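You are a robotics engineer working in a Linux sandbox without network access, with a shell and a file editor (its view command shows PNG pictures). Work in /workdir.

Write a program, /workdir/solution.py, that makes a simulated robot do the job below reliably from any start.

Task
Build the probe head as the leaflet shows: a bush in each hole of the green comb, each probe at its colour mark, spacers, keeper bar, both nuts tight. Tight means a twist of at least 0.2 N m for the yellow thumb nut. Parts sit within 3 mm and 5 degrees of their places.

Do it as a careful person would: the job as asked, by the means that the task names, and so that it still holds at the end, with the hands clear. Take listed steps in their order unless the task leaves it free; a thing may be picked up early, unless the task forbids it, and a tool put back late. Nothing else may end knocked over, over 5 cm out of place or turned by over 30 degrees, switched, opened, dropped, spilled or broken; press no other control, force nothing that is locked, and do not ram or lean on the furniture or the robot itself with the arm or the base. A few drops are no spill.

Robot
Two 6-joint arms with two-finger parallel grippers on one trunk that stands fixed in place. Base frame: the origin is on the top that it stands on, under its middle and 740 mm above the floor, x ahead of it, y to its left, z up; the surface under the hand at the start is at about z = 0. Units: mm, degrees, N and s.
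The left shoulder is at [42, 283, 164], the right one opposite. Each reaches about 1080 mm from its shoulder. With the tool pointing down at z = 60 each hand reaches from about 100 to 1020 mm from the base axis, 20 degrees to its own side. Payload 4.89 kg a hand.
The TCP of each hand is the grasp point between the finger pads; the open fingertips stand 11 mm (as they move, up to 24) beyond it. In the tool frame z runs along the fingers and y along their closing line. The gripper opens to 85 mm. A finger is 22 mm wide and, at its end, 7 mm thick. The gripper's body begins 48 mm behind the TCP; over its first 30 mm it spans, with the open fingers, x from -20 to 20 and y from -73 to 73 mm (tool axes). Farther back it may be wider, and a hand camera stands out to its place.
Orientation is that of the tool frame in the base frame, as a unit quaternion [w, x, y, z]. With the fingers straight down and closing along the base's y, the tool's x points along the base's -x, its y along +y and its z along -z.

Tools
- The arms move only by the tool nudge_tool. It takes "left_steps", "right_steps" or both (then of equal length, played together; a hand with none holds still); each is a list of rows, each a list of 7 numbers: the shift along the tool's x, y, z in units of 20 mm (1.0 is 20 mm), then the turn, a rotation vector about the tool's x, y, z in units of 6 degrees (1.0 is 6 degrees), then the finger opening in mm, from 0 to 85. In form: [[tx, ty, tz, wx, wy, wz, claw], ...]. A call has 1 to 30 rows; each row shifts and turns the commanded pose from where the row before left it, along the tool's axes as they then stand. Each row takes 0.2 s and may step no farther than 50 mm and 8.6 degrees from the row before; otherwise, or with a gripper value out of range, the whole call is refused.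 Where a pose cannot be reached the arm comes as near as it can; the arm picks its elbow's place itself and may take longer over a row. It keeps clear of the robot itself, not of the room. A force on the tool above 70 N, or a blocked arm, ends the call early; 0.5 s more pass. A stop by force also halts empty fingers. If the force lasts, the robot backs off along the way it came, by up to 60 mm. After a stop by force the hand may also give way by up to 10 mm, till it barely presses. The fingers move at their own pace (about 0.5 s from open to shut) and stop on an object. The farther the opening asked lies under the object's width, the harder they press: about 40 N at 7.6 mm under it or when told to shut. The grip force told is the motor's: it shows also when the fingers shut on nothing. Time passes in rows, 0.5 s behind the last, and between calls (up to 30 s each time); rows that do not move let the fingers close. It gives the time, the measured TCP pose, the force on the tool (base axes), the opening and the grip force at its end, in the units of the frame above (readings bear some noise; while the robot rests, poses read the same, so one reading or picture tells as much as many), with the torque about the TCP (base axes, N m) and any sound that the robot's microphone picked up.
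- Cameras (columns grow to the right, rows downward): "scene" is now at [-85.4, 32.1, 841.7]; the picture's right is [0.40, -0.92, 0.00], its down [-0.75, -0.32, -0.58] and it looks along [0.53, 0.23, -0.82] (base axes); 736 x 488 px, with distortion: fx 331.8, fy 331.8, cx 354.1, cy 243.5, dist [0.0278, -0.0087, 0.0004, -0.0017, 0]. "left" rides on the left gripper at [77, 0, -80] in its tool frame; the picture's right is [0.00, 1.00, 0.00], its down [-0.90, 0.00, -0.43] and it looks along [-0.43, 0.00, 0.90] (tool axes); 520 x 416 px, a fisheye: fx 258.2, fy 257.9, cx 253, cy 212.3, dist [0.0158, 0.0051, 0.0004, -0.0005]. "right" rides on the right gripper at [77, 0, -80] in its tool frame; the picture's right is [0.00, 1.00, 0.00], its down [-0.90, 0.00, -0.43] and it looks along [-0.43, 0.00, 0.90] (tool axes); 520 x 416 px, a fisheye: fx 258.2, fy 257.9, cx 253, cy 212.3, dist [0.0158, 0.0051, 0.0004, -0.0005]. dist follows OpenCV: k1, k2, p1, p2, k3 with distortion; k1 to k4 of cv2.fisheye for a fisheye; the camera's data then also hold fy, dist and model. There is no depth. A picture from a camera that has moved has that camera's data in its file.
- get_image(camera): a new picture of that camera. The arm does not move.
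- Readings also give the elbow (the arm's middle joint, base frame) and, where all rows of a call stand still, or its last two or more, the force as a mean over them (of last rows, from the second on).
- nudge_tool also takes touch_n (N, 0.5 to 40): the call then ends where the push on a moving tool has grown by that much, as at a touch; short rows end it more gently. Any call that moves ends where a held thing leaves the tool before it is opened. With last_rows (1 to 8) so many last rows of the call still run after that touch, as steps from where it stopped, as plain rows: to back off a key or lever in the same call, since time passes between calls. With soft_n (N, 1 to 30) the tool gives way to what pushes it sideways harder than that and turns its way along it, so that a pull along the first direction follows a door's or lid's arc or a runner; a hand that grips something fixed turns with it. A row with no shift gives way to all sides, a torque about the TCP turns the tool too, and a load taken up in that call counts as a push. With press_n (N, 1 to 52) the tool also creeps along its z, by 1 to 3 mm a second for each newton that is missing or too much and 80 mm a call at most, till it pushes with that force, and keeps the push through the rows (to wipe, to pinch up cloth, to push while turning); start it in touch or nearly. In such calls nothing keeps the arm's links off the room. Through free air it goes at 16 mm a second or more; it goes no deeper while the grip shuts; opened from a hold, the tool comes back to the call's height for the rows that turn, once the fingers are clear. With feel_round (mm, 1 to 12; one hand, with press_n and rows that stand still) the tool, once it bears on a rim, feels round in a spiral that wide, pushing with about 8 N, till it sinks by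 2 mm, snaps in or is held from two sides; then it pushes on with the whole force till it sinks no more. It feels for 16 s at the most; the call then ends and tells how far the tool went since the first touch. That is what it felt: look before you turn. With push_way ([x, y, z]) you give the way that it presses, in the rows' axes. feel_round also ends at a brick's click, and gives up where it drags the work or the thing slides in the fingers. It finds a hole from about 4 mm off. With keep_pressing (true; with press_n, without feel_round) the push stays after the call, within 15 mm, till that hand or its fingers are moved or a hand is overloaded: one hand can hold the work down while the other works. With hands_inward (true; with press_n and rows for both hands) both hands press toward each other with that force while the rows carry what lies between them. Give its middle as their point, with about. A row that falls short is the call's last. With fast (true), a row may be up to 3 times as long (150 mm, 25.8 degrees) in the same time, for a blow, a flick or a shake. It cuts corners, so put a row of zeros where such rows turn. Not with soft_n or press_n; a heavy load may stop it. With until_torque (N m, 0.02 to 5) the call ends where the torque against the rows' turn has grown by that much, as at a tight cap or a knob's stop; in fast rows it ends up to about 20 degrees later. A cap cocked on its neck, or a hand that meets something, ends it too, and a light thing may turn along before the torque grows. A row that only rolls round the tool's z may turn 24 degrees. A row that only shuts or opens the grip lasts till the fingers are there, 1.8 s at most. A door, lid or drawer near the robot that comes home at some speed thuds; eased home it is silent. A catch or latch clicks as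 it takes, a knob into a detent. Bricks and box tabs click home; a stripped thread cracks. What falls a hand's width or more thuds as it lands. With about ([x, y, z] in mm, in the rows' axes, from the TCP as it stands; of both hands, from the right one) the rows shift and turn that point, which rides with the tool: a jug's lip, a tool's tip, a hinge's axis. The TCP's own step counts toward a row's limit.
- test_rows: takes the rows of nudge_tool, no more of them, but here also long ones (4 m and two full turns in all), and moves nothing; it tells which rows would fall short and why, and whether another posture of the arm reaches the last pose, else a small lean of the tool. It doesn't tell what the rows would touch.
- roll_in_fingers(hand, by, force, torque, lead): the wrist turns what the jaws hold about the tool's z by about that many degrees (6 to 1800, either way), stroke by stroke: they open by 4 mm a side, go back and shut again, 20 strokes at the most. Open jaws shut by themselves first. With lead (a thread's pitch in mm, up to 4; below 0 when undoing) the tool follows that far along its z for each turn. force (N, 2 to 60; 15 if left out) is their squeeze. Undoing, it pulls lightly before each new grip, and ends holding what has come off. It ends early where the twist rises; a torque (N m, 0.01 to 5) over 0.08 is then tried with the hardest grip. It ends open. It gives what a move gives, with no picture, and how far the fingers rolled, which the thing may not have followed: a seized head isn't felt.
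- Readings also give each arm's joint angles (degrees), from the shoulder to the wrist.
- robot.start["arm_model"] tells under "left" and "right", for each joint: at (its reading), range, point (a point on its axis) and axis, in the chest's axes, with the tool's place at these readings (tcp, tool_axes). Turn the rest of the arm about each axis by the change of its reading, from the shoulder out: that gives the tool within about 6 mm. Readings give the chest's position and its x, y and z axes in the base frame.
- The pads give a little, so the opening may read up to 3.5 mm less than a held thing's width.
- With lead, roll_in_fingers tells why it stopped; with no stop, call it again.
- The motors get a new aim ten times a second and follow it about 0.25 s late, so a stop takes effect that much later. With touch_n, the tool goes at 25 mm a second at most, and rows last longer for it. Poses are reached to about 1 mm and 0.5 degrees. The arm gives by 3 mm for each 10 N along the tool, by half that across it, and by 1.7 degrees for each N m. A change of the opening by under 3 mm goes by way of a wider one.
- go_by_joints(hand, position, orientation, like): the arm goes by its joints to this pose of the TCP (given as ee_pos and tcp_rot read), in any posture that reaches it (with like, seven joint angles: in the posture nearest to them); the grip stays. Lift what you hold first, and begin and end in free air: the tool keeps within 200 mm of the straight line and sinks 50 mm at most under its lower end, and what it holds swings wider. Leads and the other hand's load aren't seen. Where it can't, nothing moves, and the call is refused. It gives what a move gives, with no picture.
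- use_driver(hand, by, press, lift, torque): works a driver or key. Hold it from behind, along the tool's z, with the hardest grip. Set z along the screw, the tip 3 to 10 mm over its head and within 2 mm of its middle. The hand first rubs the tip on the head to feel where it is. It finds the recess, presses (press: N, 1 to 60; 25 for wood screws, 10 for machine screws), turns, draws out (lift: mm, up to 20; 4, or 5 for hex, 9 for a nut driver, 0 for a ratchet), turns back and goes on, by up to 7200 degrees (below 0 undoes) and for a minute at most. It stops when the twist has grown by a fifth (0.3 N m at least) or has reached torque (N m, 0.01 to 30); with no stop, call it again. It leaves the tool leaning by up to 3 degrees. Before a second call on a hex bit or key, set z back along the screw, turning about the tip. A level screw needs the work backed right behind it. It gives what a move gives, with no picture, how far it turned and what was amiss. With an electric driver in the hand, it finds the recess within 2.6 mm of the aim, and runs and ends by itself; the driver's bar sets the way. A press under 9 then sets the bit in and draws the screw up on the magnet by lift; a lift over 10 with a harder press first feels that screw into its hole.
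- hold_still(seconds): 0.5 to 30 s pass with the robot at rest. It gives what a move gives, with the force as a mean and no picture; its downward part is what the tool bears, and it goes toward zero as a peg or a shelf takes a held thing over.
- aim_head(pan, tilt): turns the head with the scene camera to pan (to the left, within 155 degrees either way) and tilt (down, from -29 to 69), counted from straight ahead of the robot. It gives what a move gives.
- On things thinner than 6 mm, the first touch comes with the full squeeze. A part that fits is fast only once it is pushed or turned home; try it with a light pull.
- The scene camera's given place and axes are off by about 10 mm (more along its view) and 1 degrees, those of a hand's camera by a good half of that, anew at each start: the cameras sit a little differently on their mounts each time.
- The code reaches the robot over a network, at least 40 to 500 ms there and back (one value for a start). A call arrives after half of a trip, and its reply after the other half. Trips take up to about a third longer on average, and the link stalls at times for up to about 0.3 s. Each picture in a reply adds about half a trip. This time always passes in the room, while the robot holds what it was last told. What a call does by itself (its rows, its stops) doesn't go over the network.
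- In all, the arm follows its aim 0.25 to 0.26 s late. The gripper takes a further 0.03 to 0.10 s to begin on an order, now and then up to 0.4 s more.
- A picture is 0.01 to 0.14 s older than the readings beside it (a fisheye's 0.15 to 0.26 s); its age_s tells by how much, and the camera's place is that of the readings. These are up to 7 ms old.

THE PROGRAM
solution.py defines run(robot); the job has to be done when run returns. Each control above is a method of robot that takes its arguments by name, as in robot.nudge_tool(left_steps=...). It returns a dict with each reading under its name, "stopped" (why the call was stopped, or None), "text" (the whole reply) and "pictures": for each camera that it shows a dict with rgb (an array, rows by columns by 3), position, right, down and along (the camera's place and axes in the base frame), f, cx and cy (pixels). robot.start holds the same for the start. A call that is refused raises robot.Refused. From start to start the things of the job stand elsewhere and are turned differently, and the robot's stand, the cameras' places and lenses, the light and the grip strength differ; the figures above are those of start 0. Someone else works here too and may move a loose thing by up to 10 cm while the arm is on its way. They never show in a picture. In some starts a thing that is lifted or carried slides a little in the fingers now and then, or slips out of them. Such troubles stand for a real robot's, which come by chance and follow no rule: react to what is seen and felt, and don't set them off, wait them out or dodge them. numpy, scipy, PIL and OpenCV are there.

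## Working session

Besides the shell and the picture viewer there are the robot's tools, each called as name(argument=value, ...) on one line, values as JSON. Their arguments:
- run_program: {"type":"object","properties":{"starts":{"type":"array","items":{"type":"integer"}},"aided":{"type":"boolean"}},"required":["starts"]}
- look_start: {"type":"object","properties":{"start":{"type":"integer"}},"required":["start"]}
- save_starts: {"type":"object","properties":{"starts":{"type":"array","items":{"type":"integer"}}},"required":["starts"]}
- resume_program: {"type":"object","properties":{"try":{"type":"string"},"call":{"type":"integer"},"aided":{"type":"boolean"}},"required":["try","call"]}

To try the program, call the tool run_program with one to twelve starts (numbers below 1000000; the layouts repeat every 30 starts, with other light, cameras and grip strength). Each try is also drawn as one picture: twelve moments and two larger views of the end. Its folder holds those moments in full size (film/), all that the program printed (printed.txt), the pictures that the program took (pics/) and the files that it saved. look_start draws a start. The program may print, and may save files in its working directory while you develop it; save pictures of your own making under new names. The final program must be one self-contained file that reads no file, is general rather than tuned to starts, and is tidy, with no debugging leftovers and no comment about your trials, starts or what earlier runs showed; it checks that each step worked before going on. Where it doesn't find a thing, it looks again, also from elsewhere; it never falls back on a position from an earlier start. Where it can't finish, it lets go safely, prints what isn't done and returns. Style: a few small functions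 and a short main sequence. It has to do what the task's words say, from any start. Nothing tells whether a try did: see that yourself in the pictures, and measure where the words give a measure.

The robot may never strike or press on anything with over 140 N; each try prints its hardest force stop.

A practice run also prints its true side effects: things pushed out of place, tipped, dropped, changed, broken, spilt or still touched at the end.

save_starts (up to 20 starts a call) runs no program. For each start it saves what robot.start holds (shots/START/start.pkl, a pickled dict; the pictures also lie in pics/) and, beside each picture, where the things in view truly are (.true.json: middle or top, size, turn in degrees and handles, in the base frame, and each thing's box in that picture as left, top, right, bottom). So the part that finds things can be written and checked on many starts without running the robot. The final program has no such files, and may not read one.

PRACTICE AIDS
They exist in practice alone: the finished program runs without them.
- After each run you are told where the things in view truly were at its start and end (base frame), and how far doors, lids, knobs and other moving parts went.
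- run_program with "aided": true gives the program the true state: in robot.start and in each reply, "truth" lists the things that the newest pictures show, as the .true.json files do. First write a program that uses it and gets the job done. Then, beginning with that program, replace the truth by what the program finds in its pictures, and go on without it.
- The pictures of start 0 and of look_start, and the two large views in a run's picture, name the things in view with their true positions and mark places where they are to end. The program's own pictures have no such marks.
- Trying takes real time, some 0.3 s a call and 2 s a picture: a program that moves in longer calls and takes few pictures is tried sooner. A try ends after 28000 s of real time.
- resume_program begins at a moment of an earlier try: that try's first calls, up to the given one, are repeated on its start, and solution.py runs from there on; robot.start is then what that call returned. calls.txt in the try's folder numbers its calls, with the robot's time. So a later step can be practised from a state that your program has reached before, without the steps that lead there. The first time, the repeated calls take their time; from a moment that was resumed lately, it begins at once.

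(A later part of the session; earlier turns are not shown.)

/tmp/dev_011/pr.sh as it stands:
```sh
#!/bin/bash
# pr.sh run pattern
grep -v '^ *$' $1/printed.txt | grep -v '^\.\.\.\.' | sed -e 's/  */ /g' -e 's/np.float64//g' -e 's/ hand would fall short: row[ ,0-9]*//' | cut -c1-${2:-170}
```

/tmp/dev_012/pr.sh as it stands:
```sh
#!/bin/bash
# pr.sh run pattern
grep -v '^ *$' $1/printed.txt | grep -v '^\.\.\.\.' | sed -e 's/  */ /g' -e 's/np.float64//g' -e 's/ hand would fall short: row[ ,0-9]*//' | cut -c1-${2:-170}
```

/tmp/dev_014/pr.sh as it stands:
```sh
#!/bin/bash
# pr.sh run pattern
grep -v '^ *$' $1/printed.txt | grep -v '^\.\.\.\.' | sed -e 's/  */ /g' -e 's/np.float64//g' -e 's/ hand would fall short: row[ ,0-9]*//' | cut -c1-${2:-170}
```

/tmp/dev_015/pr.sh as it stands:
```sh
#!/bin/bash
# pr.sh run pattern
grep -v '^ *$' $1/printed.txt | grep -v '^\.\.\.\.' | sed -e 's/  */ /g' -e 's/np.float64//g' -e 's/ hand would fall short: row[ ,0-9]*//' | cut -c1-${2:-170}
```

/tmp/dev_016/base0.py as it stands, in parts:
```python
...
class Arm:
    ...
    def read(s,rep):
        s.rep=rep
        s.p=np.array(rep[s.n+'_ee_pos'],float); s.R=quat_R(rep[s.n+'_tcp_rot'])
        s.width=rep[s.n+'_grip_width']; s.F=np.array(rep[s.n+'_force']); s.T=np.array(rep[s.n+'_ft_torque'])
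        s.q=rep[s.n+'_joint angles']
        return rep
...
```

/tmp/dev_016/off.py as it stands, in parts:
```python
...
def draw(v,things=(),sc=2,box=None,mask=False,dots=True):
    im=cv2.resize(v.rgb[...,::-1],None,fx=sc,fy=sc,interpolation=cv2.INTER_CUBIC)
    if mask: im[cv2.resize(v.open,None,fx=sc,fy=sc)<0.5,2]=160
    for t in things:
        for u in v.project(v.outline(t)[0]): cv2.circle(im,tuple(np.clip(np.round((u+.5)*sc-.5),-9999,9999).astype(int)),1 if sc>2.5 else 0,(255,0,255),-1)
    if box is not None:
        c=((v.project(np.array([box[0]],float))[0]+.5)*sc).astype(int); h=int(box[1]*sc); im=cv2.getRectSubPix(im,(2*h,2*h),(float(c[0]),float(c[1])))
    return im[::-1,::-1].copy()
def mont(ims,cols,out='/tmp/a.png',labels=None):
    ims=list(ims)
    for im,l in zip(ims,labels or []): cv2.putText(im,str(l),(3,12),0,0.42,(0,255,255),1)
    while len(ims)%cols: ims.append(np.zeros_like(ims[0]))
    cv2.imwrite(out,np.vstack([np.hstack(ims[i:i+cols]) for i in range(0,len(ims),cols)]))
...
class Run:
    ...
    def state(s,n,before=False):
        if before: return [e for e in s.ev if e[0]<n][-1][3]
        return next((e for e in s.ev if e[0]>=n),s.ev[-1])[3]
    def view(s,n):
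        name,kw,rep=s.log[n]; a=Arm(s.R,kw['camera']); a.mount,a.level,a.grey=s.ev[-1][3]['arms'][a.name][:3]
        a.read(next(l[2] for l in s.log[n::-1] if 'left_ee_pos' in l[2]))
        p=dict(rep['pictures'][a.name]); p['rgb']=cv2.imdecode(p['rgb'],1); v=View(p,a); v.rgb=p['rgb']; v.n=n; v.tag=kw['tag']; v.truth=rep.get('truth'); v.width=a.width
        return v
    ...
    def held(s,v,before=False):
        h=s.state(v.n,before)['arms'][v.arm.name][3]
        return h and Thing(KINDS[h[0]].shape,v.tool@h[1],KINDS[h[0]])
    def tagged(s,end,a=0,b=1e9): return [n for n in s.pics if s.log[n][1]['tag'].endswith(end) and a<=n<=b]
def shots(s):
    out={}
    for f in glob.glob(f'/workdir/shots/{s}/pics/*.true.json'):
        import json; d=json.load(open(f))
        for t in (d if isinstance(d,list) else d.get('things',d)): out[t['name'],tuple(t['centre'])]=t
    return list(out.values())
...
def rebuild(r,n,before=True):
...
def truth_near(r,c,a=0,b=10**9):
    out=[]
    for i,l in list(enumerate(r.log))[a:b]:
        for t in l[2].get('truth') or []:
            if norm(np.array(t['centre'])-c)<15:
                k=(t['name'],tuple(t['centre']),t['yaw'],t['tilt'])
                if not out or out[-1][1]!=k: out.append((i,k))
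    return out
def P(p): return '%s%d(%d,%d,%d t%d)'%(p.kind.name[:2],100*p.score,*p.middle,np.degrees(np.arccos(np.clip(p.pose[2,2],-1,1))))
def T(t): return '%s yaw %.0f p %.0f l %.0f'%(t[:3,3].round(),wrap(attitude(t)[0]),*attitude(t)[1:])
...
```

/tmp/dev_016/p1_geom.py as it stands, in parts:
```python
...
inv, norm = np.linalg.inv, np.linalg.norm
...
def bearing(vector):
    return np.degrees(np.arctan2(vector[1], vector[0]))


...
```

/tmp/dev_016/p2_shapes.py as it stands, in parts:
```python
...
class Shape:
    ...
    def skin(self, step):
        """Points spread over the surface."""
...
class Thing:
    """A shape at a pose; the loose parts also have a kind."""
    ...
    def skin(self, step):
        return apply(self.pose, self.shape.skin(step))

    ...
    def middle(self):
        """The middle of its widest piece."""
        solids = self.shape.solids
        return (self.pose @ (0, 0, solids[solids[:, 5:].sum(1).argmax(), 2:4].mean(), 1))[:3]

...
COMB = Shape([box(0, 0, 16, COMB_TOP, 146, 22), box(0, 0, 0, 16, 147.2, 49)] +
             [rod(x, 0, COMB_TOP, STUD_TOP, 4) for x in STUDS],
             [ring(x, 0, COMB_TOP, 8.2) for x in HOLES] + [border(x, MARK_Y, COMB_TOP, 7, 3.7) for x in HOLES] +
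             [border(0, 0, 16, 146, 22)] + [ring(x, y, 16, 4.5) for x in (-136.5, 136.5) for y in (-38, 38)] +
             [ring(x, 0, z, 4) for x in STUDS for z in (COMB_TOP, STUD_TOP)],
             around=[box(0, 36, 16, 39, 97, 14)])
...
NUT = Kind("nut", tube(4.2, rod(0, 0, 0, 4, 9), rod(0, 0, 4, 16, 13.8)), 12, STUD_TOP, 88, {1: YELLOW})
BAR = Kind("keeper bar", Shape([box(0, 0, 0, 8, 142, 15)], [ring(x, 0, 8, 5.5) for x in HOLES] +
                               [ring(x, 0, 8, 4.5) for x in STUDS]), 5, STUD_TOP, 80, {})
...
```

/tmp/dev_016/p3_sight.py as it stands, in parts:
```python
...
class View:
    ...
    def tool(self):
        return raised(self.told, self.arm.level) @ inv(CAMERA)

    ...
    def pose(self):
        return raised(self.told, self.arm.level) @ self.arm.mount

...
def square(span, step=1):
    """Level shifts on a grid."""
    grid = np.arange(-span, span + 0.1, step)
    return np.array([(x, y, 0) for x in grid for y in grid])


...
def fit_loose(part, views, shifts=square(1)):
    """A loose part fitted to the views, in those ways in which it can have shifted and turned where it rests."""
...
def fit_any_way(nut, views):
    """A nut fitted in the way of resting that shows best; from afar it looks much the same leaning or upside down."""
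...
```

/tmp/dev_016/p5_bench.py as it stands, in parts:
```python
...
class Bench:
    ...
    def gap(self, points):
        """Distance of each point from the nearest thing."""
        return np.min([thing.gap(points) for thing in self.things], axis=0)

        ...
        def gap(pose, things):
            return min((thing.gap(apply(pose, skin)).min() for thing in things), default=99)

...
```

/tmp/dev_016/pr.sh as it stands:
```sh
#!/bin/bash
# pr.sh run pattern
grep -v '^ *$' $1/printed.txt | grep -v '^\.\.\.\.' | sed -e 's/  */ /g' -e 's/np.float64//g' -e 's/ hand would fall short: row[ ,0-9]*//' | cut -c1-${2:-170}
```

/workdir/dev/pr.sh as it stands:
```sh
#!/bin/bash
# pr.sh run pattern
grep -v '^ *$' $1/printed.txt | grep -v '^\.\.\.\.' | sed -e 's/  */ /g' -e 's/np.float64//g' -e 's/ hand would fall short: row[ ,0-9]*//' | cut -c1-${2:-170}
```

```bash
cd /workdir; export OMP_NUM_THREADS=1; dev/pr.sh runs/016_start36 200 | grep -v "test \[\|look_at_held\|look_closely" | head -24; echo; for s in 36 39 68 69 70 72 76 77 79; do echo "== $s $(tail -n 3 runs/016_start$s/printed.txt | grep cpu)"; grep "Trying again" runs/016_start$s/printed.txt | sort | uniq -c; grep -c "leant" runs/016_start$s/printed.txt; done
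```

```text
#21 38s overview ('left', '[134.7 130.5 -0. ] t0 s0.71', -9, '[ 304.4 -160. 0. ] t0 s0.66') (13 cpu)
#37 66s survey keT81_47(81,94) sp51(92,-94) bu48(268,356) (12 cpu)
#53 100s survey sp51(92,-94) (23 cpu)
#55 100s carry_comb ('[134.8 130.4 64. ] yaw -9 p 0.0 l 0.0', '[224.8 130.4 64. ] yaw -9 p 0.0 l -0.0')
 #60 134s ['carry_comb'] nudge z 62.2 [-1.2 5. -0.7] 
 #61 137s ['carry_comb'] nudge z 78.5 [ 0. -0.3 -21.9] 
 #62 140s ['carry_comb'] nudge z 78.8 [ -0.7 0.9 -21.6] 
 #63 142s ['carry_comb'] nudge z 65.0 [ 0.4 -0.3 -21.2] 
 #64 144s ['carry_comb'] nudge z 62.3 [ 0.6 0.6 -19.9] 
 #65 146s ['carry_comb'] nudge z 62.3 [ 2. 2.6 -13.3] 
 #66 148s ['carry_comb'] nudge z 62.4 [ 1. 5. -4.7] 
#69 152s carry_comb ('[226.3 128.8 0. ] t0 s0.71', -9) 
#69 152s add =========== bush -90
#88 177s survey ke86(198,454) bu78(268,414) bu76(268,474) bu74(268,354) bu68(387,324) bu65(374,511) bu60(368,371) (8 cpu)
#88 177s examine 
#90 177s pick ('left', 'bush [268.2 414.2 10.4] t0 s0.78', '[270.1 415. 66.7] yaw 25 p -20.0 l 0.0')
#98 199s pick ('held [-17.3 0. 53.2] r [ 0. -20.2 0. ] s0.00', 22.0) 
#105 212s aim ('[139.8 142.3 116.2] yaw -9 p -20.5 l -0.1', '[226.6 128.7 -0. ] t0 s0.74') 
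 #107 218s ['insert'] nudge z 84.6 [-0.3 0.2 0.8] stopped in row 7 (left hand): TOUCH
#110 222s inspect bush [137.5 142.6 29.4] t0 s0.79 
#110 222s add =========== bush -54
#110 222s examine 
#112 222s pick ('left', 'bush [268.1 474.1 10.3] t0 s0.77', '[270.4 476. 65.8] yaw 40 p -10.0 l 0.0')
#121 238s pick ('held [-6.2 -0. 55.8] r [ 0. -9.9 0. ] s0.00', 24.2) 

== 36 #908 1896s cpu 202
      1 Trying again: the keeper bar did not go in.
      1 Trying again: the keeper bar slipped out of the fingers.
      1 Trying again: the left hand cannot get at the keeper bar.
      1 Trying again: the left hand cannot get at the nut.
      1 Trying again: the left hand was stopped on its way.
      1 Trying again: the right hand cannot get at the keeper bar.
      3 Trying again: the right hand cannot get at the nut.
      1 Trying again: the spacer slipped out of the fingers.
0
== 39 #714 1677s cpu 189
      1 Trying again: the keeper bar is not where it was seen.
      1 Trying again: the left hand cannot get at the nut.
      1 Trying again: the right hand cannot get at the nut.
0
== 68 #642 1301s cpu 133
      1 Trying again: the left hand was stopped on its way.
      1 Trying again: the right hand cannot get at the nut.
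0
== 69 #1272 2831s cpu 407
      1 Trying again: the left hand cannot get at the nut.
      2 Trying again: the nut is not where it was seen.
      1 Trying again: the nut slipped out of the fingers.
      2 Trying again: the right hand cannot get at the nut.
      1 Trying again: the spacer slipped out of the fingers.
0
== 70 #927 1872s cpu 219
      2 Trying again: the fingers met something beside the nut.
      1 Trying again: the left hand was stopped on its way.
      1 Trying again: the nut slipped out of the fingers.
      1 Trying again: the right hand cannot get at the nut.
      2 Trying again: the spacer is not where it was seen.
0
== 72 #736 1341s cpu 165
      1 Trying again: the left hand cannot get at the nut.
      1 Trying again: the red probe slipped out of the fingers.
      1 Trying again: the right hand cannot get at the nut.
0
== 76 #569 1217s cpu 109
      1 Trying again: the bush is not where it was seen.
0
== 77 #517 1027s cpu 68
0
== 79 #729 1405s cpu 182
      2 Trying again: the left hand cannot get at the nut.
      3 Trying again: the right hand cannot get at the nut.
0
```

```bash
cd /workdir; dev/pr.sh runs/016_start69 230 | grep -v "test \[\|look_at_held\|look_closely" | awk '/= spacer/{f=1} f' | head -150
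```

```text
#401 716s add =========== spacer -128
#401 716s examine 
#403 716s pick ('right', 'spacer [324.3 -96.1 8.3] t0 s0.67', '[324.3 -96.1 42.3] yaw 1 p 0.0 l 0.0')
#412 732s pick ('held [ 0.5 0. 33.6] r [0. 0. 0.] s0.00', 17.0) 
#418 744s aim ('[145.5 114. 136.2] yaw 44 p 0.1 l -0.0', '[237.8 202.1 -0. ] t0 s0.58') 
 #420 747s ['insert'] nudge z 122.6 [-0.7 0.8 0.6] stopped in row 3 (right hand): TOUCH
 #421 756s ['insert'] nudge z 90.6 [-0.2 -0.2 0.9] the right tool went since the first touch: [-0.8, 0.3, -32.0] | stopped in row 5 (right hand): it sank and bears again, or is held from two sides; the commanded pose is now the me
#425 760s inspect spacer [145. 113.9 56. ] t0 s0.36 
#425 760s add =========== spacer 128
#429 767s examine ('spacer [233.9 -4.6 9.1] t90 s0.46', 'spacer [234.9 -3.9 7.8] t84 s0.59') 
#431 767s pick ('right', 'spacer [258.8 -2.8 10.3] t96 s0.00', '[235.9 -3.8 28.8] yaw 2 p 30.0 l 0.0')
 #440 782s ['pick'] nudge z 42.5 [ 0.2 -0.8 7.4] 
Trying again: the spacer slipped out of the fingers.
 #441 784s ['inspect'] nudge z 51.1 [ 0.3 -0.4 0.1] stopped in row 3 (right hand): the held thing left the tool; the commanded pose is now the measured one
#448 798s inspect None 
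#460 813s survey spT87_45(246,0) (9 cpu)
#467 843s examine ('spacer [234.3 -1.2 8.4] t88 s0.46', 'spacer [234.5 1. 8.4] t88 s0.59') 
#469 843s pick ('left', 'spacer [258.5 1.3 9.3] t92 s0.00', '[235.5 1. 28.9] yaw 1 p 30.0 l 0.0')
 #474 854s ['pick'] nudge z 25.9 [-0.6 -0.7 0.4] stopped in row 7 (left hand): TOUCH
#478 859s pick ('held [-9.7 0. 28.6] r [ 0. -62.3 0. ] s0.00', 16.6) 
#484 872s aim ('[344.2 304.8 126.9] yaw 44 p -62.5 l -0.4', '[236.8 202.9 0. ] t0 s0.50') 
 #486 878s ['insert'] nudge z 77.9 [-0.1 -0.1 0.6] stopped in row 11 (left hand): TOUCH
#489 881s inspect spacer [330.1 291. 55.4] t0 s0.55 
#489 881s add =========== keeper bar 0
#489 881s examine 
#491 881s pick ('left', 'keeper bar [298.1 556.2 19.2] t2 s0.88', '[298.2 556.2 44.8] yaw 90 p 0.0 l 0.0')
#500 898s pick ('held [-0.9 0. 26.2] r [0. 0.1 0. ] s0.00', 29.9) 
#512 917s aim ('[238. 202.5 130.2] yaw 44 p 0.0 l -0.3', '[237.5 204. -0. ] t0 s0.57') 
 #514 922s ['insert'] nudge z 106.7 [-0.4 -0.9 -0.1] stopped in row 5 (left hand): TOUCH
#517 925s inspect keeper bar [237.1 202.7 81.3] t0 s0.64 
#517 925s add =========== nut -128
#523 948s examine ('nut [ 147.5 -203.8 0.3] t0 s0.82', 'nut [ 147.4 -203.7 0.2] t0 s0.68') 
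Trying again: the right hand cannot get at the nut.
#530 965s inspect None 
#539 978s survey nu78(147,-203) nu47(279,-266) (9 cpu)
#557 991s examine (17 cpu)
Trying again: the left hand cannot get at the nut.
#597 1062s inspect None 
#609 1081s survey nu47(279,-266) nu78(147,-203) (8 cpu)
#614 1106s examine ('nut [ 147.5 -204. 0.1] t0 s0.79', 'nut [ 148.2 -203.7 0.1] t0 s0.67') 
#616 1106s pick ('right', 'nut [ 148.2 -203.7 0.1] t0 s0.67', '[ 152.5 -201.2 32.4] yaw 30 p -20.0 l 0.0')
#625 1136s pick ('held [-6.9 -0. 31. ] r [ 0. -19.9 0. ] s0.00', 26.3) 
#625 1136s put_down (1, array([170., -40., 0.]), (1.0))
 #630 1150s ['put_down'] nudge z 31.7 [-0.6 -1. 0. ] stopped in row 7 (right hand): TOUCH
#636 1158s examine ('nut [170. -40. 0.] t0 s0.90', 'nut [169.4 -38.6 -0.8] t0 s0.73') 
#638 1158s pick ('right', 'nut [169.4 -38.6 -0.8] t0 s0.73', '[169.4 -38.6 29.2] yaw 51 p 0.0 l 0.0')
#646 1172s pick ('held [-0.1 0. 29.3] r [0. 0.1 0. ] s0.00', 26.9) 
#654 1185s aim ('[144.5 114. 132.4] yaw 44 p -0.1 l 0.1', '[236.9 204. -0. ] t0 s0.48') 
 #655 1187s ['insert'] nudge z 124.1 [ 1. 0.5 -1. ] stopped in row 8 (right hand): TOUCH
 #656 1192s ['insert'] nudge z 123.8 [ 0.6 -1.2 -0.7] the right tool went since the first touch: [-0.1, 0.1, -0.2] | stopped in row 5 (right hand): it sank and bears again, or is held from two sides; the commanded pose is now the 
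 #657 1251s ['screw_down'] roll_ z 120.0 [ 0.2 -0.4 0.5] fingers rolled: 1030.0 | strokes: 7
 #658 1320s ['screw_down'] roll_ z 117.2 [ 0.3 -0.9 -0.5] fingers rolled: 1080.0 | strokes: 7
 #659 1343s ['screw_down'] roll_ z 116.9 [0.3 1.1 0. ] fingers rolled: 55.0 | strokes: 2 | stopped: the twist at the wrist rose to the torque asked for
#659 1343s screw_down ('[144.2 113.3 116.6] yaw 83 p 0.2 l 0.3', [-128]) 
#662 1347s inspect nut [144.7 114.5 86.8] t0 s0.67 
#662 1347s add =========== nut 128
#666 1355s examine ('nut [ 279.8 -266.1 -0.1] t0 s0.47', 'nut [ 278.6 -259.8 5.4] t39 s0.71') 
#668 1355s pick ('right', 'nut [ 278.6 -259.8 5.4] t39 s0.71', '[ 280.4 -267.2 32.7] yaw -77 p 0.0 l 0.0')
#677 1372s pick ('held [ 6.9 0. 26.9] r [ 0. 39.1 0. ] s0.00', 25.1) 
#677 1372s put_down (1, array([170., -40., 0.]), (1.0))
 #679 1376s ['put_down'] nudge z 156.8 [-0.1 -0.3 -1.1] stopped in row 7 (right hand): the held thing left the tool; the commanded pose is now the measured one
Trying again: the nut slipped out of the fingers.
#688 1395s inspect None 
#700 1410s survey nu63(269,-302) (9 cpu)
#703 1423s examine ('nut [ 269.4 -302.3 -0.8] t0 s0.64', 'nut [ 269.5 -302.3 15. ] t180 s0.71') 
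#705 1423s pick ('right', 'nut [ 269.5 -302.3 15. ] t180 s0.71', '[ 268.1 -296.6 27.3] yaw -76 p 30.0 l 0.0')
#714 1442s pick ('held [ 0.9 -0. 12.8] r [ -0. -149.9 -0. ] s0.00', 26.1) 
#714 1442s put_down (1, array([162. , -40. , 13.8]), (0.0))
 #720 1462s ['put_down'] nudge z 21.5 [-0.3 -0.5 0.7] stopped in row 3 (right hand): TOUCH
#728 1484s examine ('nut [175.7 -34.3 13.8] t90 s0.90', 'nut [178.5 -34.1 13.6] t89 s0.36') 
#730 1484s pick ('left', 'nut [178.5 -34.1 13.6] t89 s0.36', '[169.7 -42.3 30.8] yaw -137 p 0.0 l 0.0')
#739 1502s pick ('held [13.5 0. 17.8] r [ 0. 88.7 0. ] s0.00', 24.9) 
#739 1502s put_down (1, array([162. , -40. , 13.8]), (0.0))
 #745 1523s ['put_down'] nudge z 31.4 [ 0.4 -0.3 0.8] stopped in row 7 (left hand): TOUCH
#754 1547s examine ('nut [172.1 -47.7 13.8] t90 s0.90', 'nut [167.2 -24.2 13. ] t86 s0.35') 
#756 1547s pick ('right', 'nut [167.2 -24.2 13. ] t86 s0.35', '[170.4 -42.1 33.2] yaw 100 p 20.0 l 0.0')
#765 1564s pick ('held [-9.4 -0. 24.4] r [ 0. -66.1 0. ] s0.00', 24.8) 
#765 1564s put_down (1, array([170., -20., 0.]), (1.0))
 #771 1579s ['put_down'] nudge z 19.8 [0. 0.2 0.6] stopped in row 8 (right hand): TOUCH
#777 1589s examine ('nut [170. -20. 0.] t0 s0.90', 'nut [169.4 -19.1 15.4] t180 s0.71') 
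#779 1589s pick ('right', 'nut [169.4 -19.1 15.4] t180 s0.71', '[165.8 -23.8 27.7] yaw 52 p 30.0 l 0.0')
#788 1605s pick ('held [-0.6 -0. 13.8] r [ -0. -150.1 -0. ] s0.00', 25.1) 
#788 1605s put_down (1, array([162. , -20. , 13.8]), (0.0))
 #793 1618s ['put_down'] nudge z 21.4 [ 0. -0.4 0.6] stopped in row 4 (right hand): TOUCH
#802 1642s examine ('nut [175.7 -14.3 13.8] t90 s0.90', 'nut [159.2 -27.5 14.2] t93 s0.40') 
#804 1642s pick ('left', 'nut [159.2 -27.5 14.2] t93 s0.40', '[173.2 -15.3 32.9] yaw -139 p 30.0 l 0.0')
#813 1659s pick ('held [-5. -0. 26.] r [ 0. -62.8 0. ] s0.00', 25.2) 
#813 1659s put_down (1, array([170., -20., 0.]), (1.0))
 #818 1675s ['put_down'] nudge z 20.7 [-0.6 0. 1.2] stopped in row 2 (left hand): TOUCH
#827 1699s examine ('nut [170. -20. 0.] t0 s0.90', 'nut [172.5 -24.3 15.5] t180 s0.69') 
#829 1699s pick ('right', 'nut [172.5 -24.3 15.5] t180 s0.69', '[173.6 -30.1 27.7] yaw 101 p 30.0 l 0.0')
#838 1718s pick ('held [ 1.4 -0. 12.2] r [ -0. -150. -0.] s0.00', 26.5) 
#838 1718s put_down (1, array([162. , -20. , 13.8]), (0.0))
 #844 1733s ['put_down'] nudge z 21.6 [0.3 0.2 0.5] stopped in row 3 (right hand): TOUCH
#853 1756s examine ('nut [175.7 -14.3 13.8] t90 s0.90', 'nut [157.5 -26.9 14.6] t95 s0.39') 
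#855 1756s pick ('left', 'nut [157.5 -26.9 14.6] t95 s0.39', '[171.6 -14.9 32.9] yaw -140 p 30.0 l 0.0')
#863 1772s pick ('held [-4.7 -0. 25.9] r [ 0. -65. 0.] s0.00', 24.8) 
#863 1772s put_down (1, array([170., -20., 0.]), (1.0))
 #868 1788s ['put_down'] nudge z 20.1 [-0.4 0.8 1.1] stopped in row 3 (left hand): TOUCH
#878 1809s examine ('nut [170. -20. 0.] t0 s0.90', 'nut [168.6 -18.8 15.4] t180 s0.70') 
#880 1809s pick ('right', 'nut [168.6 -18.8 15.4] t180 s0.70', '[171.8 -23.8 27.7] yaw 122 p 30.0 l 0.0')
#888 1826s pick ('held [ 1.1 0. 13. ] r [ -0. -150. -0.] s0.00', 24.9) 
#888 1826s put_down (1, array([162. , -20. , 13.8]), (0.0))
 #893 1842s ['put_down'] nudge z 21.4 [-0.6 -0.3 1. ] stopped in row 3 (right hand): TOUCH
Trying again: the nut is not where it was seen.
#909 1878s inspect None 
#924 1898s survey nuT92_42(168,-20) (9 cpu)
#961 1966s survey nuT92_52(169,-21) (26 cpu)
#998 2043s survey nuT92_52(169,-21) (31 cpu)
#1033 2124s survey nuT92_48(169,-21) (21 cpu)
#1066 2195s survey nuT92_48(169,-21) (28 cpu)
#1101 2271s survey nuT93_50(169,-21) (28 cpu)
#1137 2354s survey nuT93_50(169,-21) (27 cpu)
#1143 2392s examine ('nut [176.2 -14.6 13.9] t93 s0.51', 'nut [176.4 -14.4 13.4] t93 s0.61') 
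#1145 2392s pick ('right', 'nut [176.4 -14.4 13.4] t93 s0.61', '[163.2 -27.5 32.1] yaw 45 p 30.0 l 0.0')
#1154 2409s pick ('held [-7.2 -0. 25.3] r [ 0. -63. 0.] s0.00', 24.8) 
#1154 2409s put_down (1, array([170., -20., 0.]), (1.0))
 #1159 2422s ['put_down'] nudge z 20.8 [0.1 0.2 0.7] stopped in row 2 (right hand): TOUCH
Trying again: the nut is not where it was seen.
#1174 2460s inspect None 
#1189 2479s survey nu75(99,-31) (8 cpu)
#1193 2501s examine 
Trying again: the right hand cannot get at the nut.
#1200 2517s inspect None 
#1212 2532s survey nu75(99,-31) (10 cpu)
#1218 2559s examine ('nut [ 99.6 -31.8 0.2] t0 s0.76', 'nut [103.7 -33.2 2. ] t17 s0.55') 
#1220 2559s pick ('left', 'nut [103.7 -33.2 2. ] t17 s0.55', '[103.6 -33.2 33. ] yaw 165 p 10.0 l 0.0')
#1230 2580s pick ('held [ 4.7 0. 31.2] r [ 0. 26.9 0. ] s0.00', 25.2) 
#1230 2580s put_down (1, array([150., -60., 0.]), (1.0))
 #1235 2596s ['put_down'] nudge z 31.0 [0.5 0.5 0.5] stopped in row 6 (left hand): TOUCH
#1243 2622s examine ('nut [150. -60. 0.] t0 s0.90', 'nut [150.2 -61.4 -0.5] t0 s0.73') 
#1245 2622s pick ('right', 'nut [150.2 -61.4 -0.5] t0 s0.73', '[150.2 -61.4 29.5] yaw 54 p 0.0 l 0.0')
#1254 2638s pick ('held [ 0.1 -0. 29.9] r [ 0. -0.2 0. ] s0.00', 27.0) 
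#1262 2653s aim ('[330.4 290.6 133.8] yaw 43 p -0.0 l 0.3', '[237.1 202. 0. ] t0 s0.53') 
 #1263 2655s ['insert'] nudge z 127.0 [1.5 1.3 0.3] stopped in row 7 (right hand): TOUCH
 #1264 2668s ['insert'] nudge z 124.9 [ 1.3 -0.6 0.5] the right tool went since the first touch: [-1.9, 1.9, -0.3] | stopped in row 5 (right hand): it sank and bears again, or is held from two sides; the commanded pose is now the 
 #1265 2728s ['screw_down'] roll_ z 122.1 [0.6 0.1 0.3] fingers rolled: 1040.0 | strokes: 7
 #1266 2797s ['screw_down'] roll_ z 119.2 [ 0.2 -0.2 -0.5] fingers rolled: 1080.0 | strokes: 7
 #1267 2820s ['screw_down'] roll_ z 118.7 [ 0.6 -0.5 -0.3] fingers rolled: 101.0 | strokes: 3 | stopped: the twist at the wrist rose to the torque asked for
#1267 2820s screw_down ('[328.6 291.5 118.4] yaw 34 p -1.6 l 0.1', [-128, 128]) 
#1270 2823s inspect nut [328.7 291.3 87.9] t0 s0.64 
The probe head is built.
#1272 2831s cpu 407
```

```bash
cd /workdir; export OMP_NUM_THREADS=1; cat > /tmp/u3.py <<'E'
exec(open('/workdir/dev/off.py').read())
r=Run('016_start69')
ims=[];lab=[]
for n in r.tagged('examine',720,1250):
    v=r.view(n); job=rebuild(r,n); 
    st=[e for e in r.ev if e[0]<n and e[1]=='fetch'][-1][3]
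    cands=[Thing(NUT.shape,p,NUT,s) for k,p,s in st['parts'] if k=='nut']
    nut=min(cands,key=lambda p:norm(p.middle[:2]-v.tool[:2,3]))
    if nut.is_upright: continue
    a=fit_any_way(nut,[v]); b=fit_loose(nut,[v],square(9,1.5))
    print(n,P(nut),'any',P(a),bearing(a.pose[:,2]).round(),'prior',P(b),bearing(b.pose[:,2]).round(),T(v.tool),truth_near(r,nut.middle,n,n+1))
    ims+=[draw(v,[],4,(nut.middle,40)),draw(v,[a],4,(nut.middle,40)),draw(v,[b],4,(nut.middle,40))];lab+=[n,'any','prior']
mont(ims,3,labels=lab)
E
rm -f /tmp/a.png; python /tmp/u3.py
```

```text
728 nu90(168,-41,13 t89) any nu35(171,-40,13 t88) -138.0 prior nu36(171,-40,13 t88) -138.0 [172. -40.  73.] yaw -60 p -0 l -0 []
754 nu90(169,-38,13 t89) any nu34(169,-33,13 t87) -80.0 prior nu31(167,-32,13 t91) 108.0 [169. -35.  74.] yaw 54 p -0 l 0 []
802 nu90(168,-21,13 t90) any nu35(165,-19,13 t92) 40.0 prior nu44(164,-19,13 t81) -137.0 [166. -20.  72.] yaw -59 p -0 l -0 []
853 nu90(168,-21,13 t89) any nu41(165,-20,13 t93) 41.0 prior nu50(165,-21,13 t81) -138.0 [170. -20.  76.] yaw -59 p -0 l 0 []
902 nu90(168,-21,13 t89) any nu41(167,-20,13 t94) 42.0 prior nu45(166,-20,13 t81) -138.0 [171. -20.  71.] yaw -59 p 0 l -0 []
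1143 nu50(169,-21,13 t93) any nu59(169,-21,12 t92) -135.0 prior nu58(168,-21,13 t92) -134.0 [169. -22.  75.] yaw 56 p 0 l -0 []
```

View /tmp/a.png

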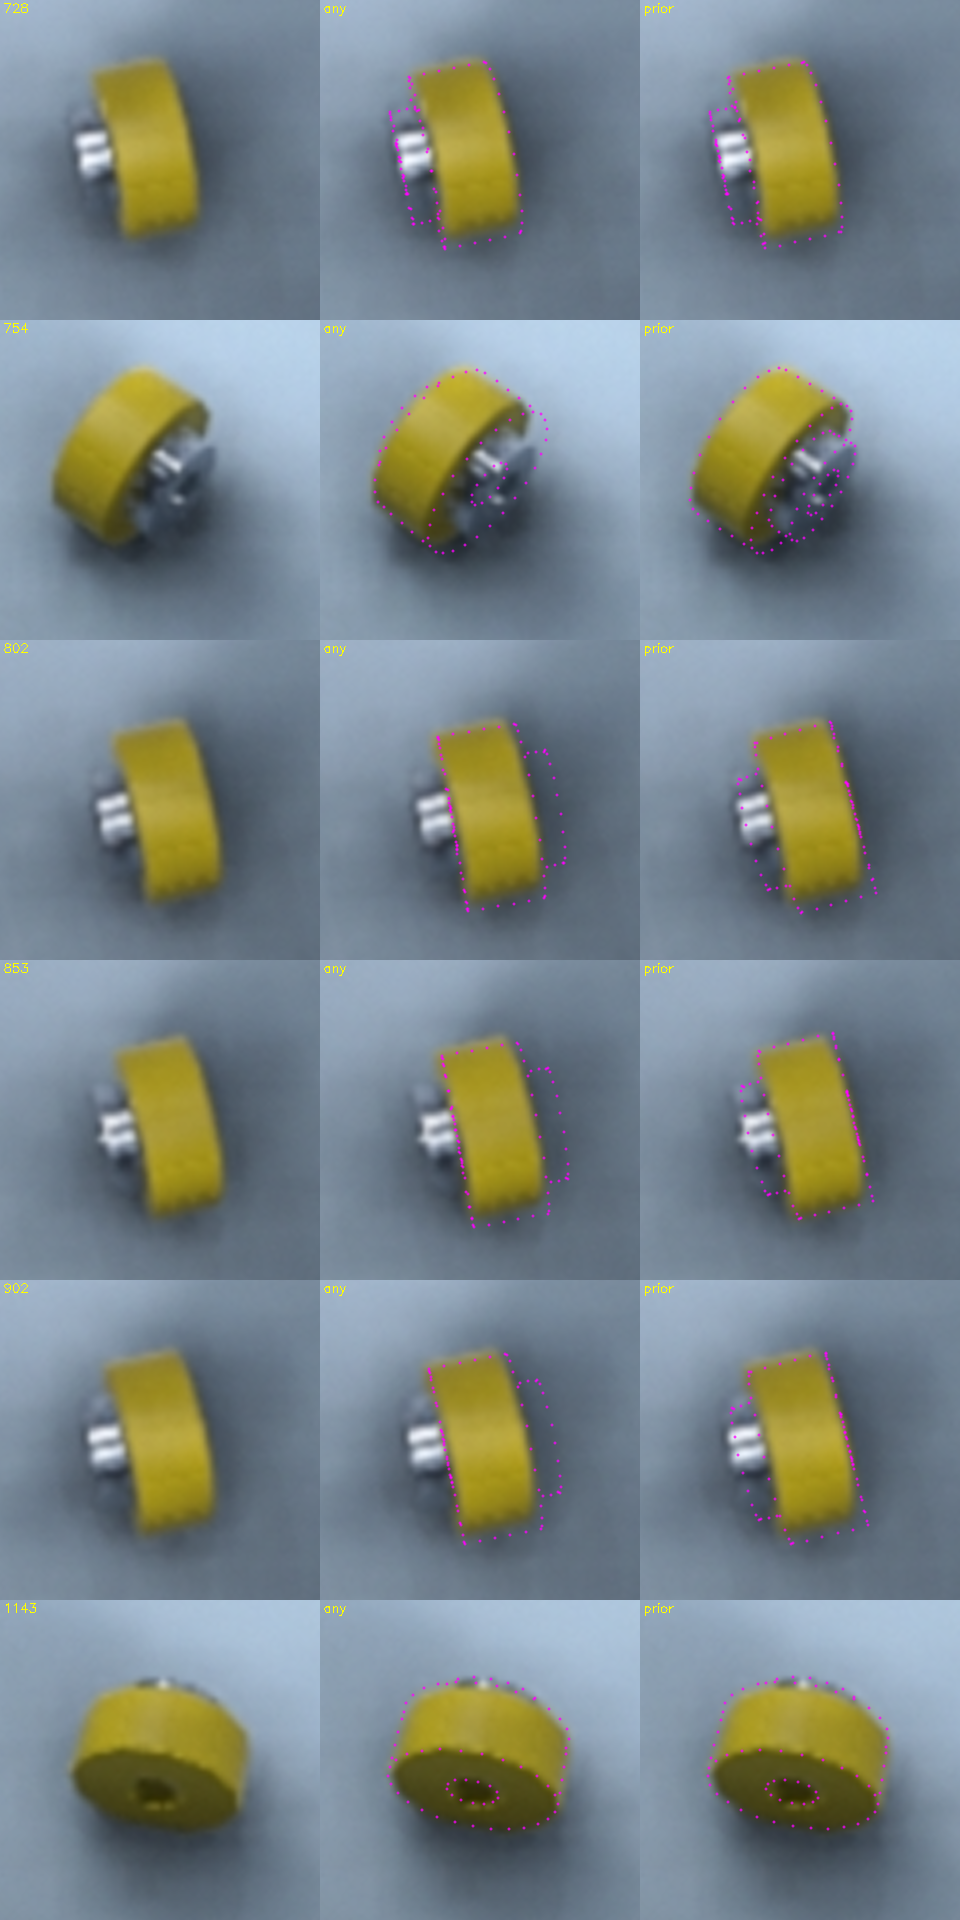

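```bash
cd /workdir; export OMP_NUM_THREADS=1; cat > /tmp/u3.py <<'E'
exec(open('/workdir/dev/off.py').read())
r=Run('016_start69')
for n in range(1154,1168):
    l=r.log[n]; print(n,l[0],l[1].get('tag'),l[2].get('right_ee_pos'),l[2].get('right_grip_width'),l[2].get('right_force'),(l[2].get('stopped') or '')[:60])
ns=[n for n in r.pics if 1150<=n<=1168]
ims=[draw(r.view(n),[x for x in [r.held(r.view(n))] if x],1) for n in ns]
r=Run('016_start66')
n2=r.tagged('survey',21,37)[:3]
st=r.state(37); bar=[Thing(BAR.shape,p,BAR,s) for k,p,s in st['parts'] if k=='keeper bar'][0]
print(bar.pose, Thing(COMB,st['comb'][1]).gap(bar.skin(5)).min(), bar.skin(5)[:,2].min())
ims+=[draw(r.view(n),[bar],1) for n in n2]
mont(ims,3,labels=ns+n2)
E
rm -f /tmp/a.png; python /tmp/u3.py
```

```text
1154 nudge_tool add/fetch/pick [162.3, -27.4, 45.1] 24.8 [-0.1, -0.2, 0.7] 
1155 test_rows add/fetch/put_down None None None 
1156 nudge_tool add/fetch/put_down [185.8, -7.1, 78.6] 24.8 [-0.9, 0.9, -0.2] 
1157 get_image add/fetch/put_down/look_at_held None None None 
1158 nudge_tool add/fetch/put_down [182.4, -5.5, 20.8] 24.8 [-1.3, -1.2, 1.2] 
1159 nudge_tool add/fetch/put_down [182.4, -5.4, 20.8] 24.8 [0.1, 0.2, 0.7] stopped in row 2 (right hand): the force on the tool changed
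1160 nudge_tool add/fetch/put_down [182.4, -5.4, 20.8] 38.2 [0.4, 0.2, -0.6] 
1161 nudge_tool add/fetch/put_down [182.8, -6.0, 52.6] 38.2 [0.0, -0.1, 0.3] 
1162 test_rows add/use/park None None None 
1163 nudge_tool add/use/park [420.2, -399.6, 309.5] 38.2 [0.7, 0.2, 0.6] 
1164 test_rows add/fetch/examine None None None 
1165 nudge_tool add/fetch/examine [420.3, -399.5, 309.5] 38.2 [0.6, -0.4, -0.1] 
1166 nudge_tool add/fetch/examine [420.5, -399.4, 309.5] 38.2 [-0.1, -0.5, 0.2] 
1167 get_image add/fetch/examine None None None 
[[ -0.99  -0.02  -0.15 124.04]
 [  0.15  -0.1   -0.98  91.97]
 [  0.    -0.99   0.11   9.83]
 [  0.     0.     0.     1.  ]] -7.45699871546887 -5.779671858082677
```

View /tmp/a.png

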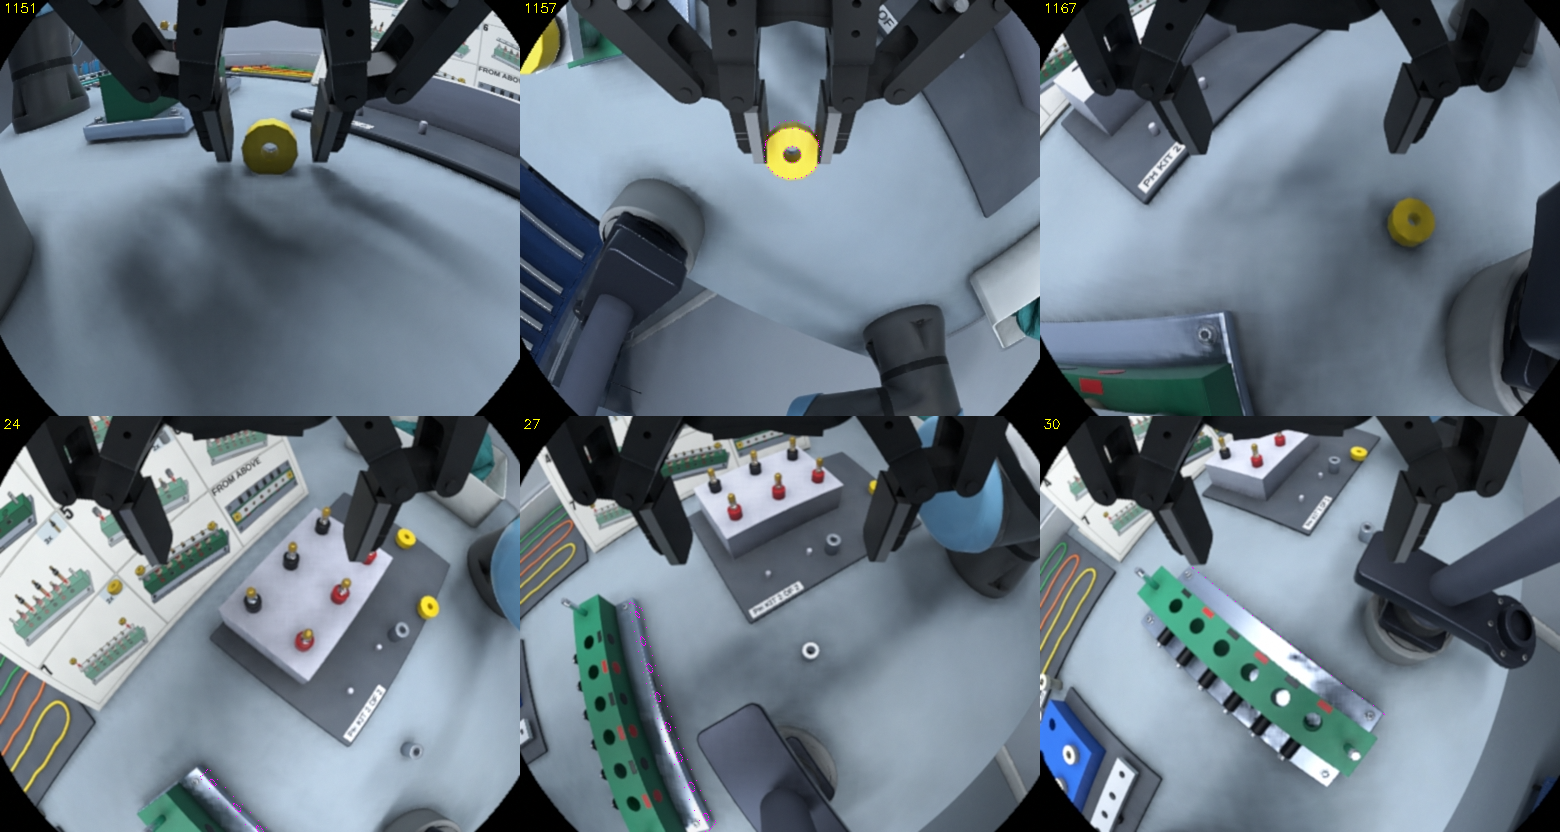

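```bash
cd /workdir; export OMP_NUM_THREADS=1; cat > /tmp/u4.py <<'E'
exec(open('/workdir/dev/off.py').read())
for run in ('016_start36','016_start71','015_start45','013_start14'):
    r=Run(run); last={}
    for n,name,io,s in r.ev:
        for k,v in s['racks'].items():
            if k not in last or norm(last[k]-v[1])>0.01: print(run,n,name,k,v[1][:2,3],round(bearing(v[1][:,0]),1),round(v[2],2))
            last[k]=v[1]
for s in (11,14,15,6):
    print(s,[(t['name'],t['centre'],t['yaw']) for t in shots(s) if 'kit' in t['name'] or 'board' in t['name'] or 'rack' in t['name'] or 'tray' in t['name']])
E
python /tmp/u4.py
```

```text
016_start36 3 park probe [ 304.45 -159.97] 0.0 0.66
016_start36 88 survey bush [298.19 414.05] 0.0 0.75
016_start36 258 survey probe [ 297.11 -164.99] -0.0 0.67
016_start36 550 survey probe [ 297.28 -164.9 ] 0.0 0.51
016_start36 585 survey bush [319.06 423.01] -6.8 0.83
016_start36 644 survey probe [ 296.92 -164.95] 0.1 0.51
016_start36 663 survey probe [ 297.26 -165.14] -0.1 0.52
016_start36 700 survey probe [ 297.9  -166.05] -0.1 0.49
016_start36 770 survey probe [ 297.8  -166.01] -0.1 0.51
016_start71 3 park probe [396.09 -57.51] 0.0 0.72
016_start71 39 survey probe [397.54 -66.21] -0.1 0.63
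016_start71 73 survey bush [389.12 505.94] -1.7 0.67
015_start45 3 park probe [396.69 -19.21] -1.0 0.26
015_start45 39 survey bush [393.24 574.76] 3.0 0.72
015_start45 181 survey bush [392.99 574.95] 3.1 0.95
015_start45 259 survey probe [398.25 -14.44] 0.0 0.64
013_start14 3 park probe [395.41 -68.42] 0.4 0.71
013_start14 39 survey probe [398.65 -66.35] 0.0 0.62
013_start14 72 survey bush [392.71 504.39] -0.5 0.79
013_start14 144 survey bush [392.69 504.61] -0.5 0.92
013_start14 302 survey probe [397.67 -65.76] -0.1 0.65
11 []
14 []
15 []
6 []
```

```bash
cd /workdir; for s in 36 68 70; do echo "== $s"; dev/pr.sh runs/016_start$s 260 | grep -v "test \[\|look_closely" | grep -B7 -A3 "was stopped on its way"; done; echo;  dev/pr.sh runs/016_start36 220 | grep -v "test \[\|look_closely" | awk '/= keeper/{f=1} /= nut/{f=0} f'
```

```text
== 36
#635 1145s inspect None 
#644 1158s survey nu81(239,-326) nu73(167,-250) (7 cpu)
#647 1170s examine ('nut [ 167.6 -250.3 8.1] t0 s0.74', 'nut [ 168.2 -249.9 8.3] t0 s0.74') 
Trying again: the right hand cannot get at the nut.
#654 1184s inspect None 
#663 1198s survey nu82(239,-326) nu74(167,-250) (11 cpu)
 #672 1228s ['examine'] nudge z 181.3 [0.5 0.6 0.7] left hand out of reach, approached as far as the arm can: row 20 (row 20: the arm would meet the other arm; short by 41.0 mm and 0.0 degrees)
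Trying again: the left hand was stopped on its way.
#679 1240s inspect None 
#700 1259s survey nu78(239,-327) nu74(168,-251) (8 cpu)
#718 1259s examine 
== 68
#472 711s inspect keeper bar [243.4 134.6 81. ] t0 s0.61 
#472 711s add =========== nut -128
#479 728s examine ('nut [ 236.2 -264.8 0.5] t0 s0.81', 'nut [ 237. -264.6 0.5] t0 s0.74') 
Trying again: the right hand cannot get at the nut.
#486 741s inspect None 
#498 753s survey nu75(236,-264) nu51(247,-186) (12 cpu)
 #505 782s ['examine'] nudge z 131.3 [ 0.3 0. -0.5] left hand out of reach, approached as far as the arm can: row 26 (row 26: the arm would meet the other arm; short by 25.0 mm and 0.0 degrees)
Trying again: the left hand was stopped on its way.
#512 792s inspect None 
#531 809s survey nu76(236,-265) nu49(248,-186) (12 cpu)
#537 838s examine ('nut [ 236.8 -265.2 0.1] t0 s0.76', 'nut [ 237. -264.4 0. ] t0 s0.73') 
== 70
#570 1090s add =========== nut 128
#604 1131s survey nu76(276,-401) (19 cpu)
#607 1153s examine ('nut [ 276.8 -401.6 -0.2] t0 s0.77', 'nut [ 277.3 -402.2 -0.4] t0 s0.78') 
Trying again: the right hand cannot get at the nut.
#615 1170s inspect None 
#627 1184s survey nu81(276,-401) (9 cpu)
 #633 1209s ['examine'] nudge z 184.1 [ 0.6 -0.1 -0.2] left hand out of reach, approached as far as the arm can: row 23 (row 23: the arm would meet the other arm; short by 22.0 mm and 0.0 degrees)
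Trying again: the left hand was stopped on its way.
#640 1220s inspect None 
#662 1239s survey (8 cpu)
#695 1284s survey (25 cpu)

#480 863s add =========== keeper bar 0
#482 870s examine 
Trying again: the left hand cannot get at the keeper bar.
#491 892s inspect None 
#500 908s survey ke81(196,455) 
#502 917s examine 
Trying again: the right hand cannot get at the keeper bar.
#540 958s inspect None 
#550 971s survey ke81(196,455) (8 cpu)
#552 982s examine 
#555 982s pick ('left', 'keeper bar [196.9 455.6 21.5] t4 s0.81', '[196.6 569.1 49.9] yaw 90 p -30.0 l 0.0')
#565 1004s pick ('held [84.7 -0. 82.3] r [ 0. -31.1 0. ] s0.00', 30.1) 
#565 1004s put_down (1, array([230., 680., 0.]), (1.0))
 #567 1008s ['put_down'] nudge z 90.9 [ 0. -0.4 0.8] stopped in row 13 (left hand): the held thing left the tool; the commanded pose is now the measured one
Trying again: the keeper bar slipped out of the fingers.
#575 1024s inspect None 
#585 1040s survey ke90(292,609) 
#585 1040s examine 
#587 1040s pick ('left', 'keeper bar [291.8 609.3 11. ] t4 s0.90', '[292.1 609.5 36.6] yaw 66 p 0.0 l 0.0')
#595 1057s pick ('held [ 1.5 -0. 25.7] r [0. 4. 0.] s0.00', 30.1) 
#599 1066s look_at_held held [ 0.7 -0. 25.5] r [-0. 4.4 -0.2] s0.80 
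#601 1071s look_at_held held [ 0.7 -0. 25.5] r [ 0. 4.3 -0.2] s0.84 
#603 1073s look_at_held held [ 0.7 -0. 25.5] r [ 0. 4.3 -0.2] s0.85 
#603 1073s aim ('[222.6 129.4 127.9] yaw -9 p 4.3 l 0.2', '[223.8 129.3 -0. ] t0 s0.56') 
 #604 1076s ['insert'] nudge z 122.9 [ 0. 0.3 -2.3] stopped in row 6 (left hand): TOUCH
 #605 1079s ['insert'] nudge z 113.7 [ 0.1 -1. 2.4] the left tool went since the first touch: [0.3, 0.3, -8.9] | stopped in row 5 (left hand): it sank and bears again, or is held from two sides; the commanded pose is now
 #606 1080s ['insert'] nudge z 113.8 [-0.2 0. -1. ] stopped in row 2 (left hand): TOUCH
Trying again: the keeper bar did not go in.
#610 1085s look_at_held held [ 0.7 -0. 25.4] r [ 0. 4.6 -0.1] s0.78 
#612 1090s look_at_held held [ 0.7 -0.1 25.5] r [ 0.1 4.5 -0.2] s0.82 
#614 1092s look_at_held held [ 0.7 -0.1 25.5] r [ 0.1 4.4 -0.2] s0.82 
#615 1094s aim ('[224.8 130.9 129.1] yaw -9 p 4.2 l -0.5', '[226.6 128.9 -0. ] t0 s0.58') 
 #617 1098s ['insert'] nudge z 109.8 [ 1. -0.5 -1.3] stopped in row 4 (left hand): TOUCH
 #618 1108s ['insert'] nudge z 105.1 [0.2 3.2 1.8] the left tool went since the first touch: [-1.0, -0.4, -0.6] | stopped in row 5 (left hand): it sank and bears again, or is held from two sides; the commanded pose is no
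#622 1113s inspect keeper bar [225.4 128.5 81.1] t0 s0.55 
```

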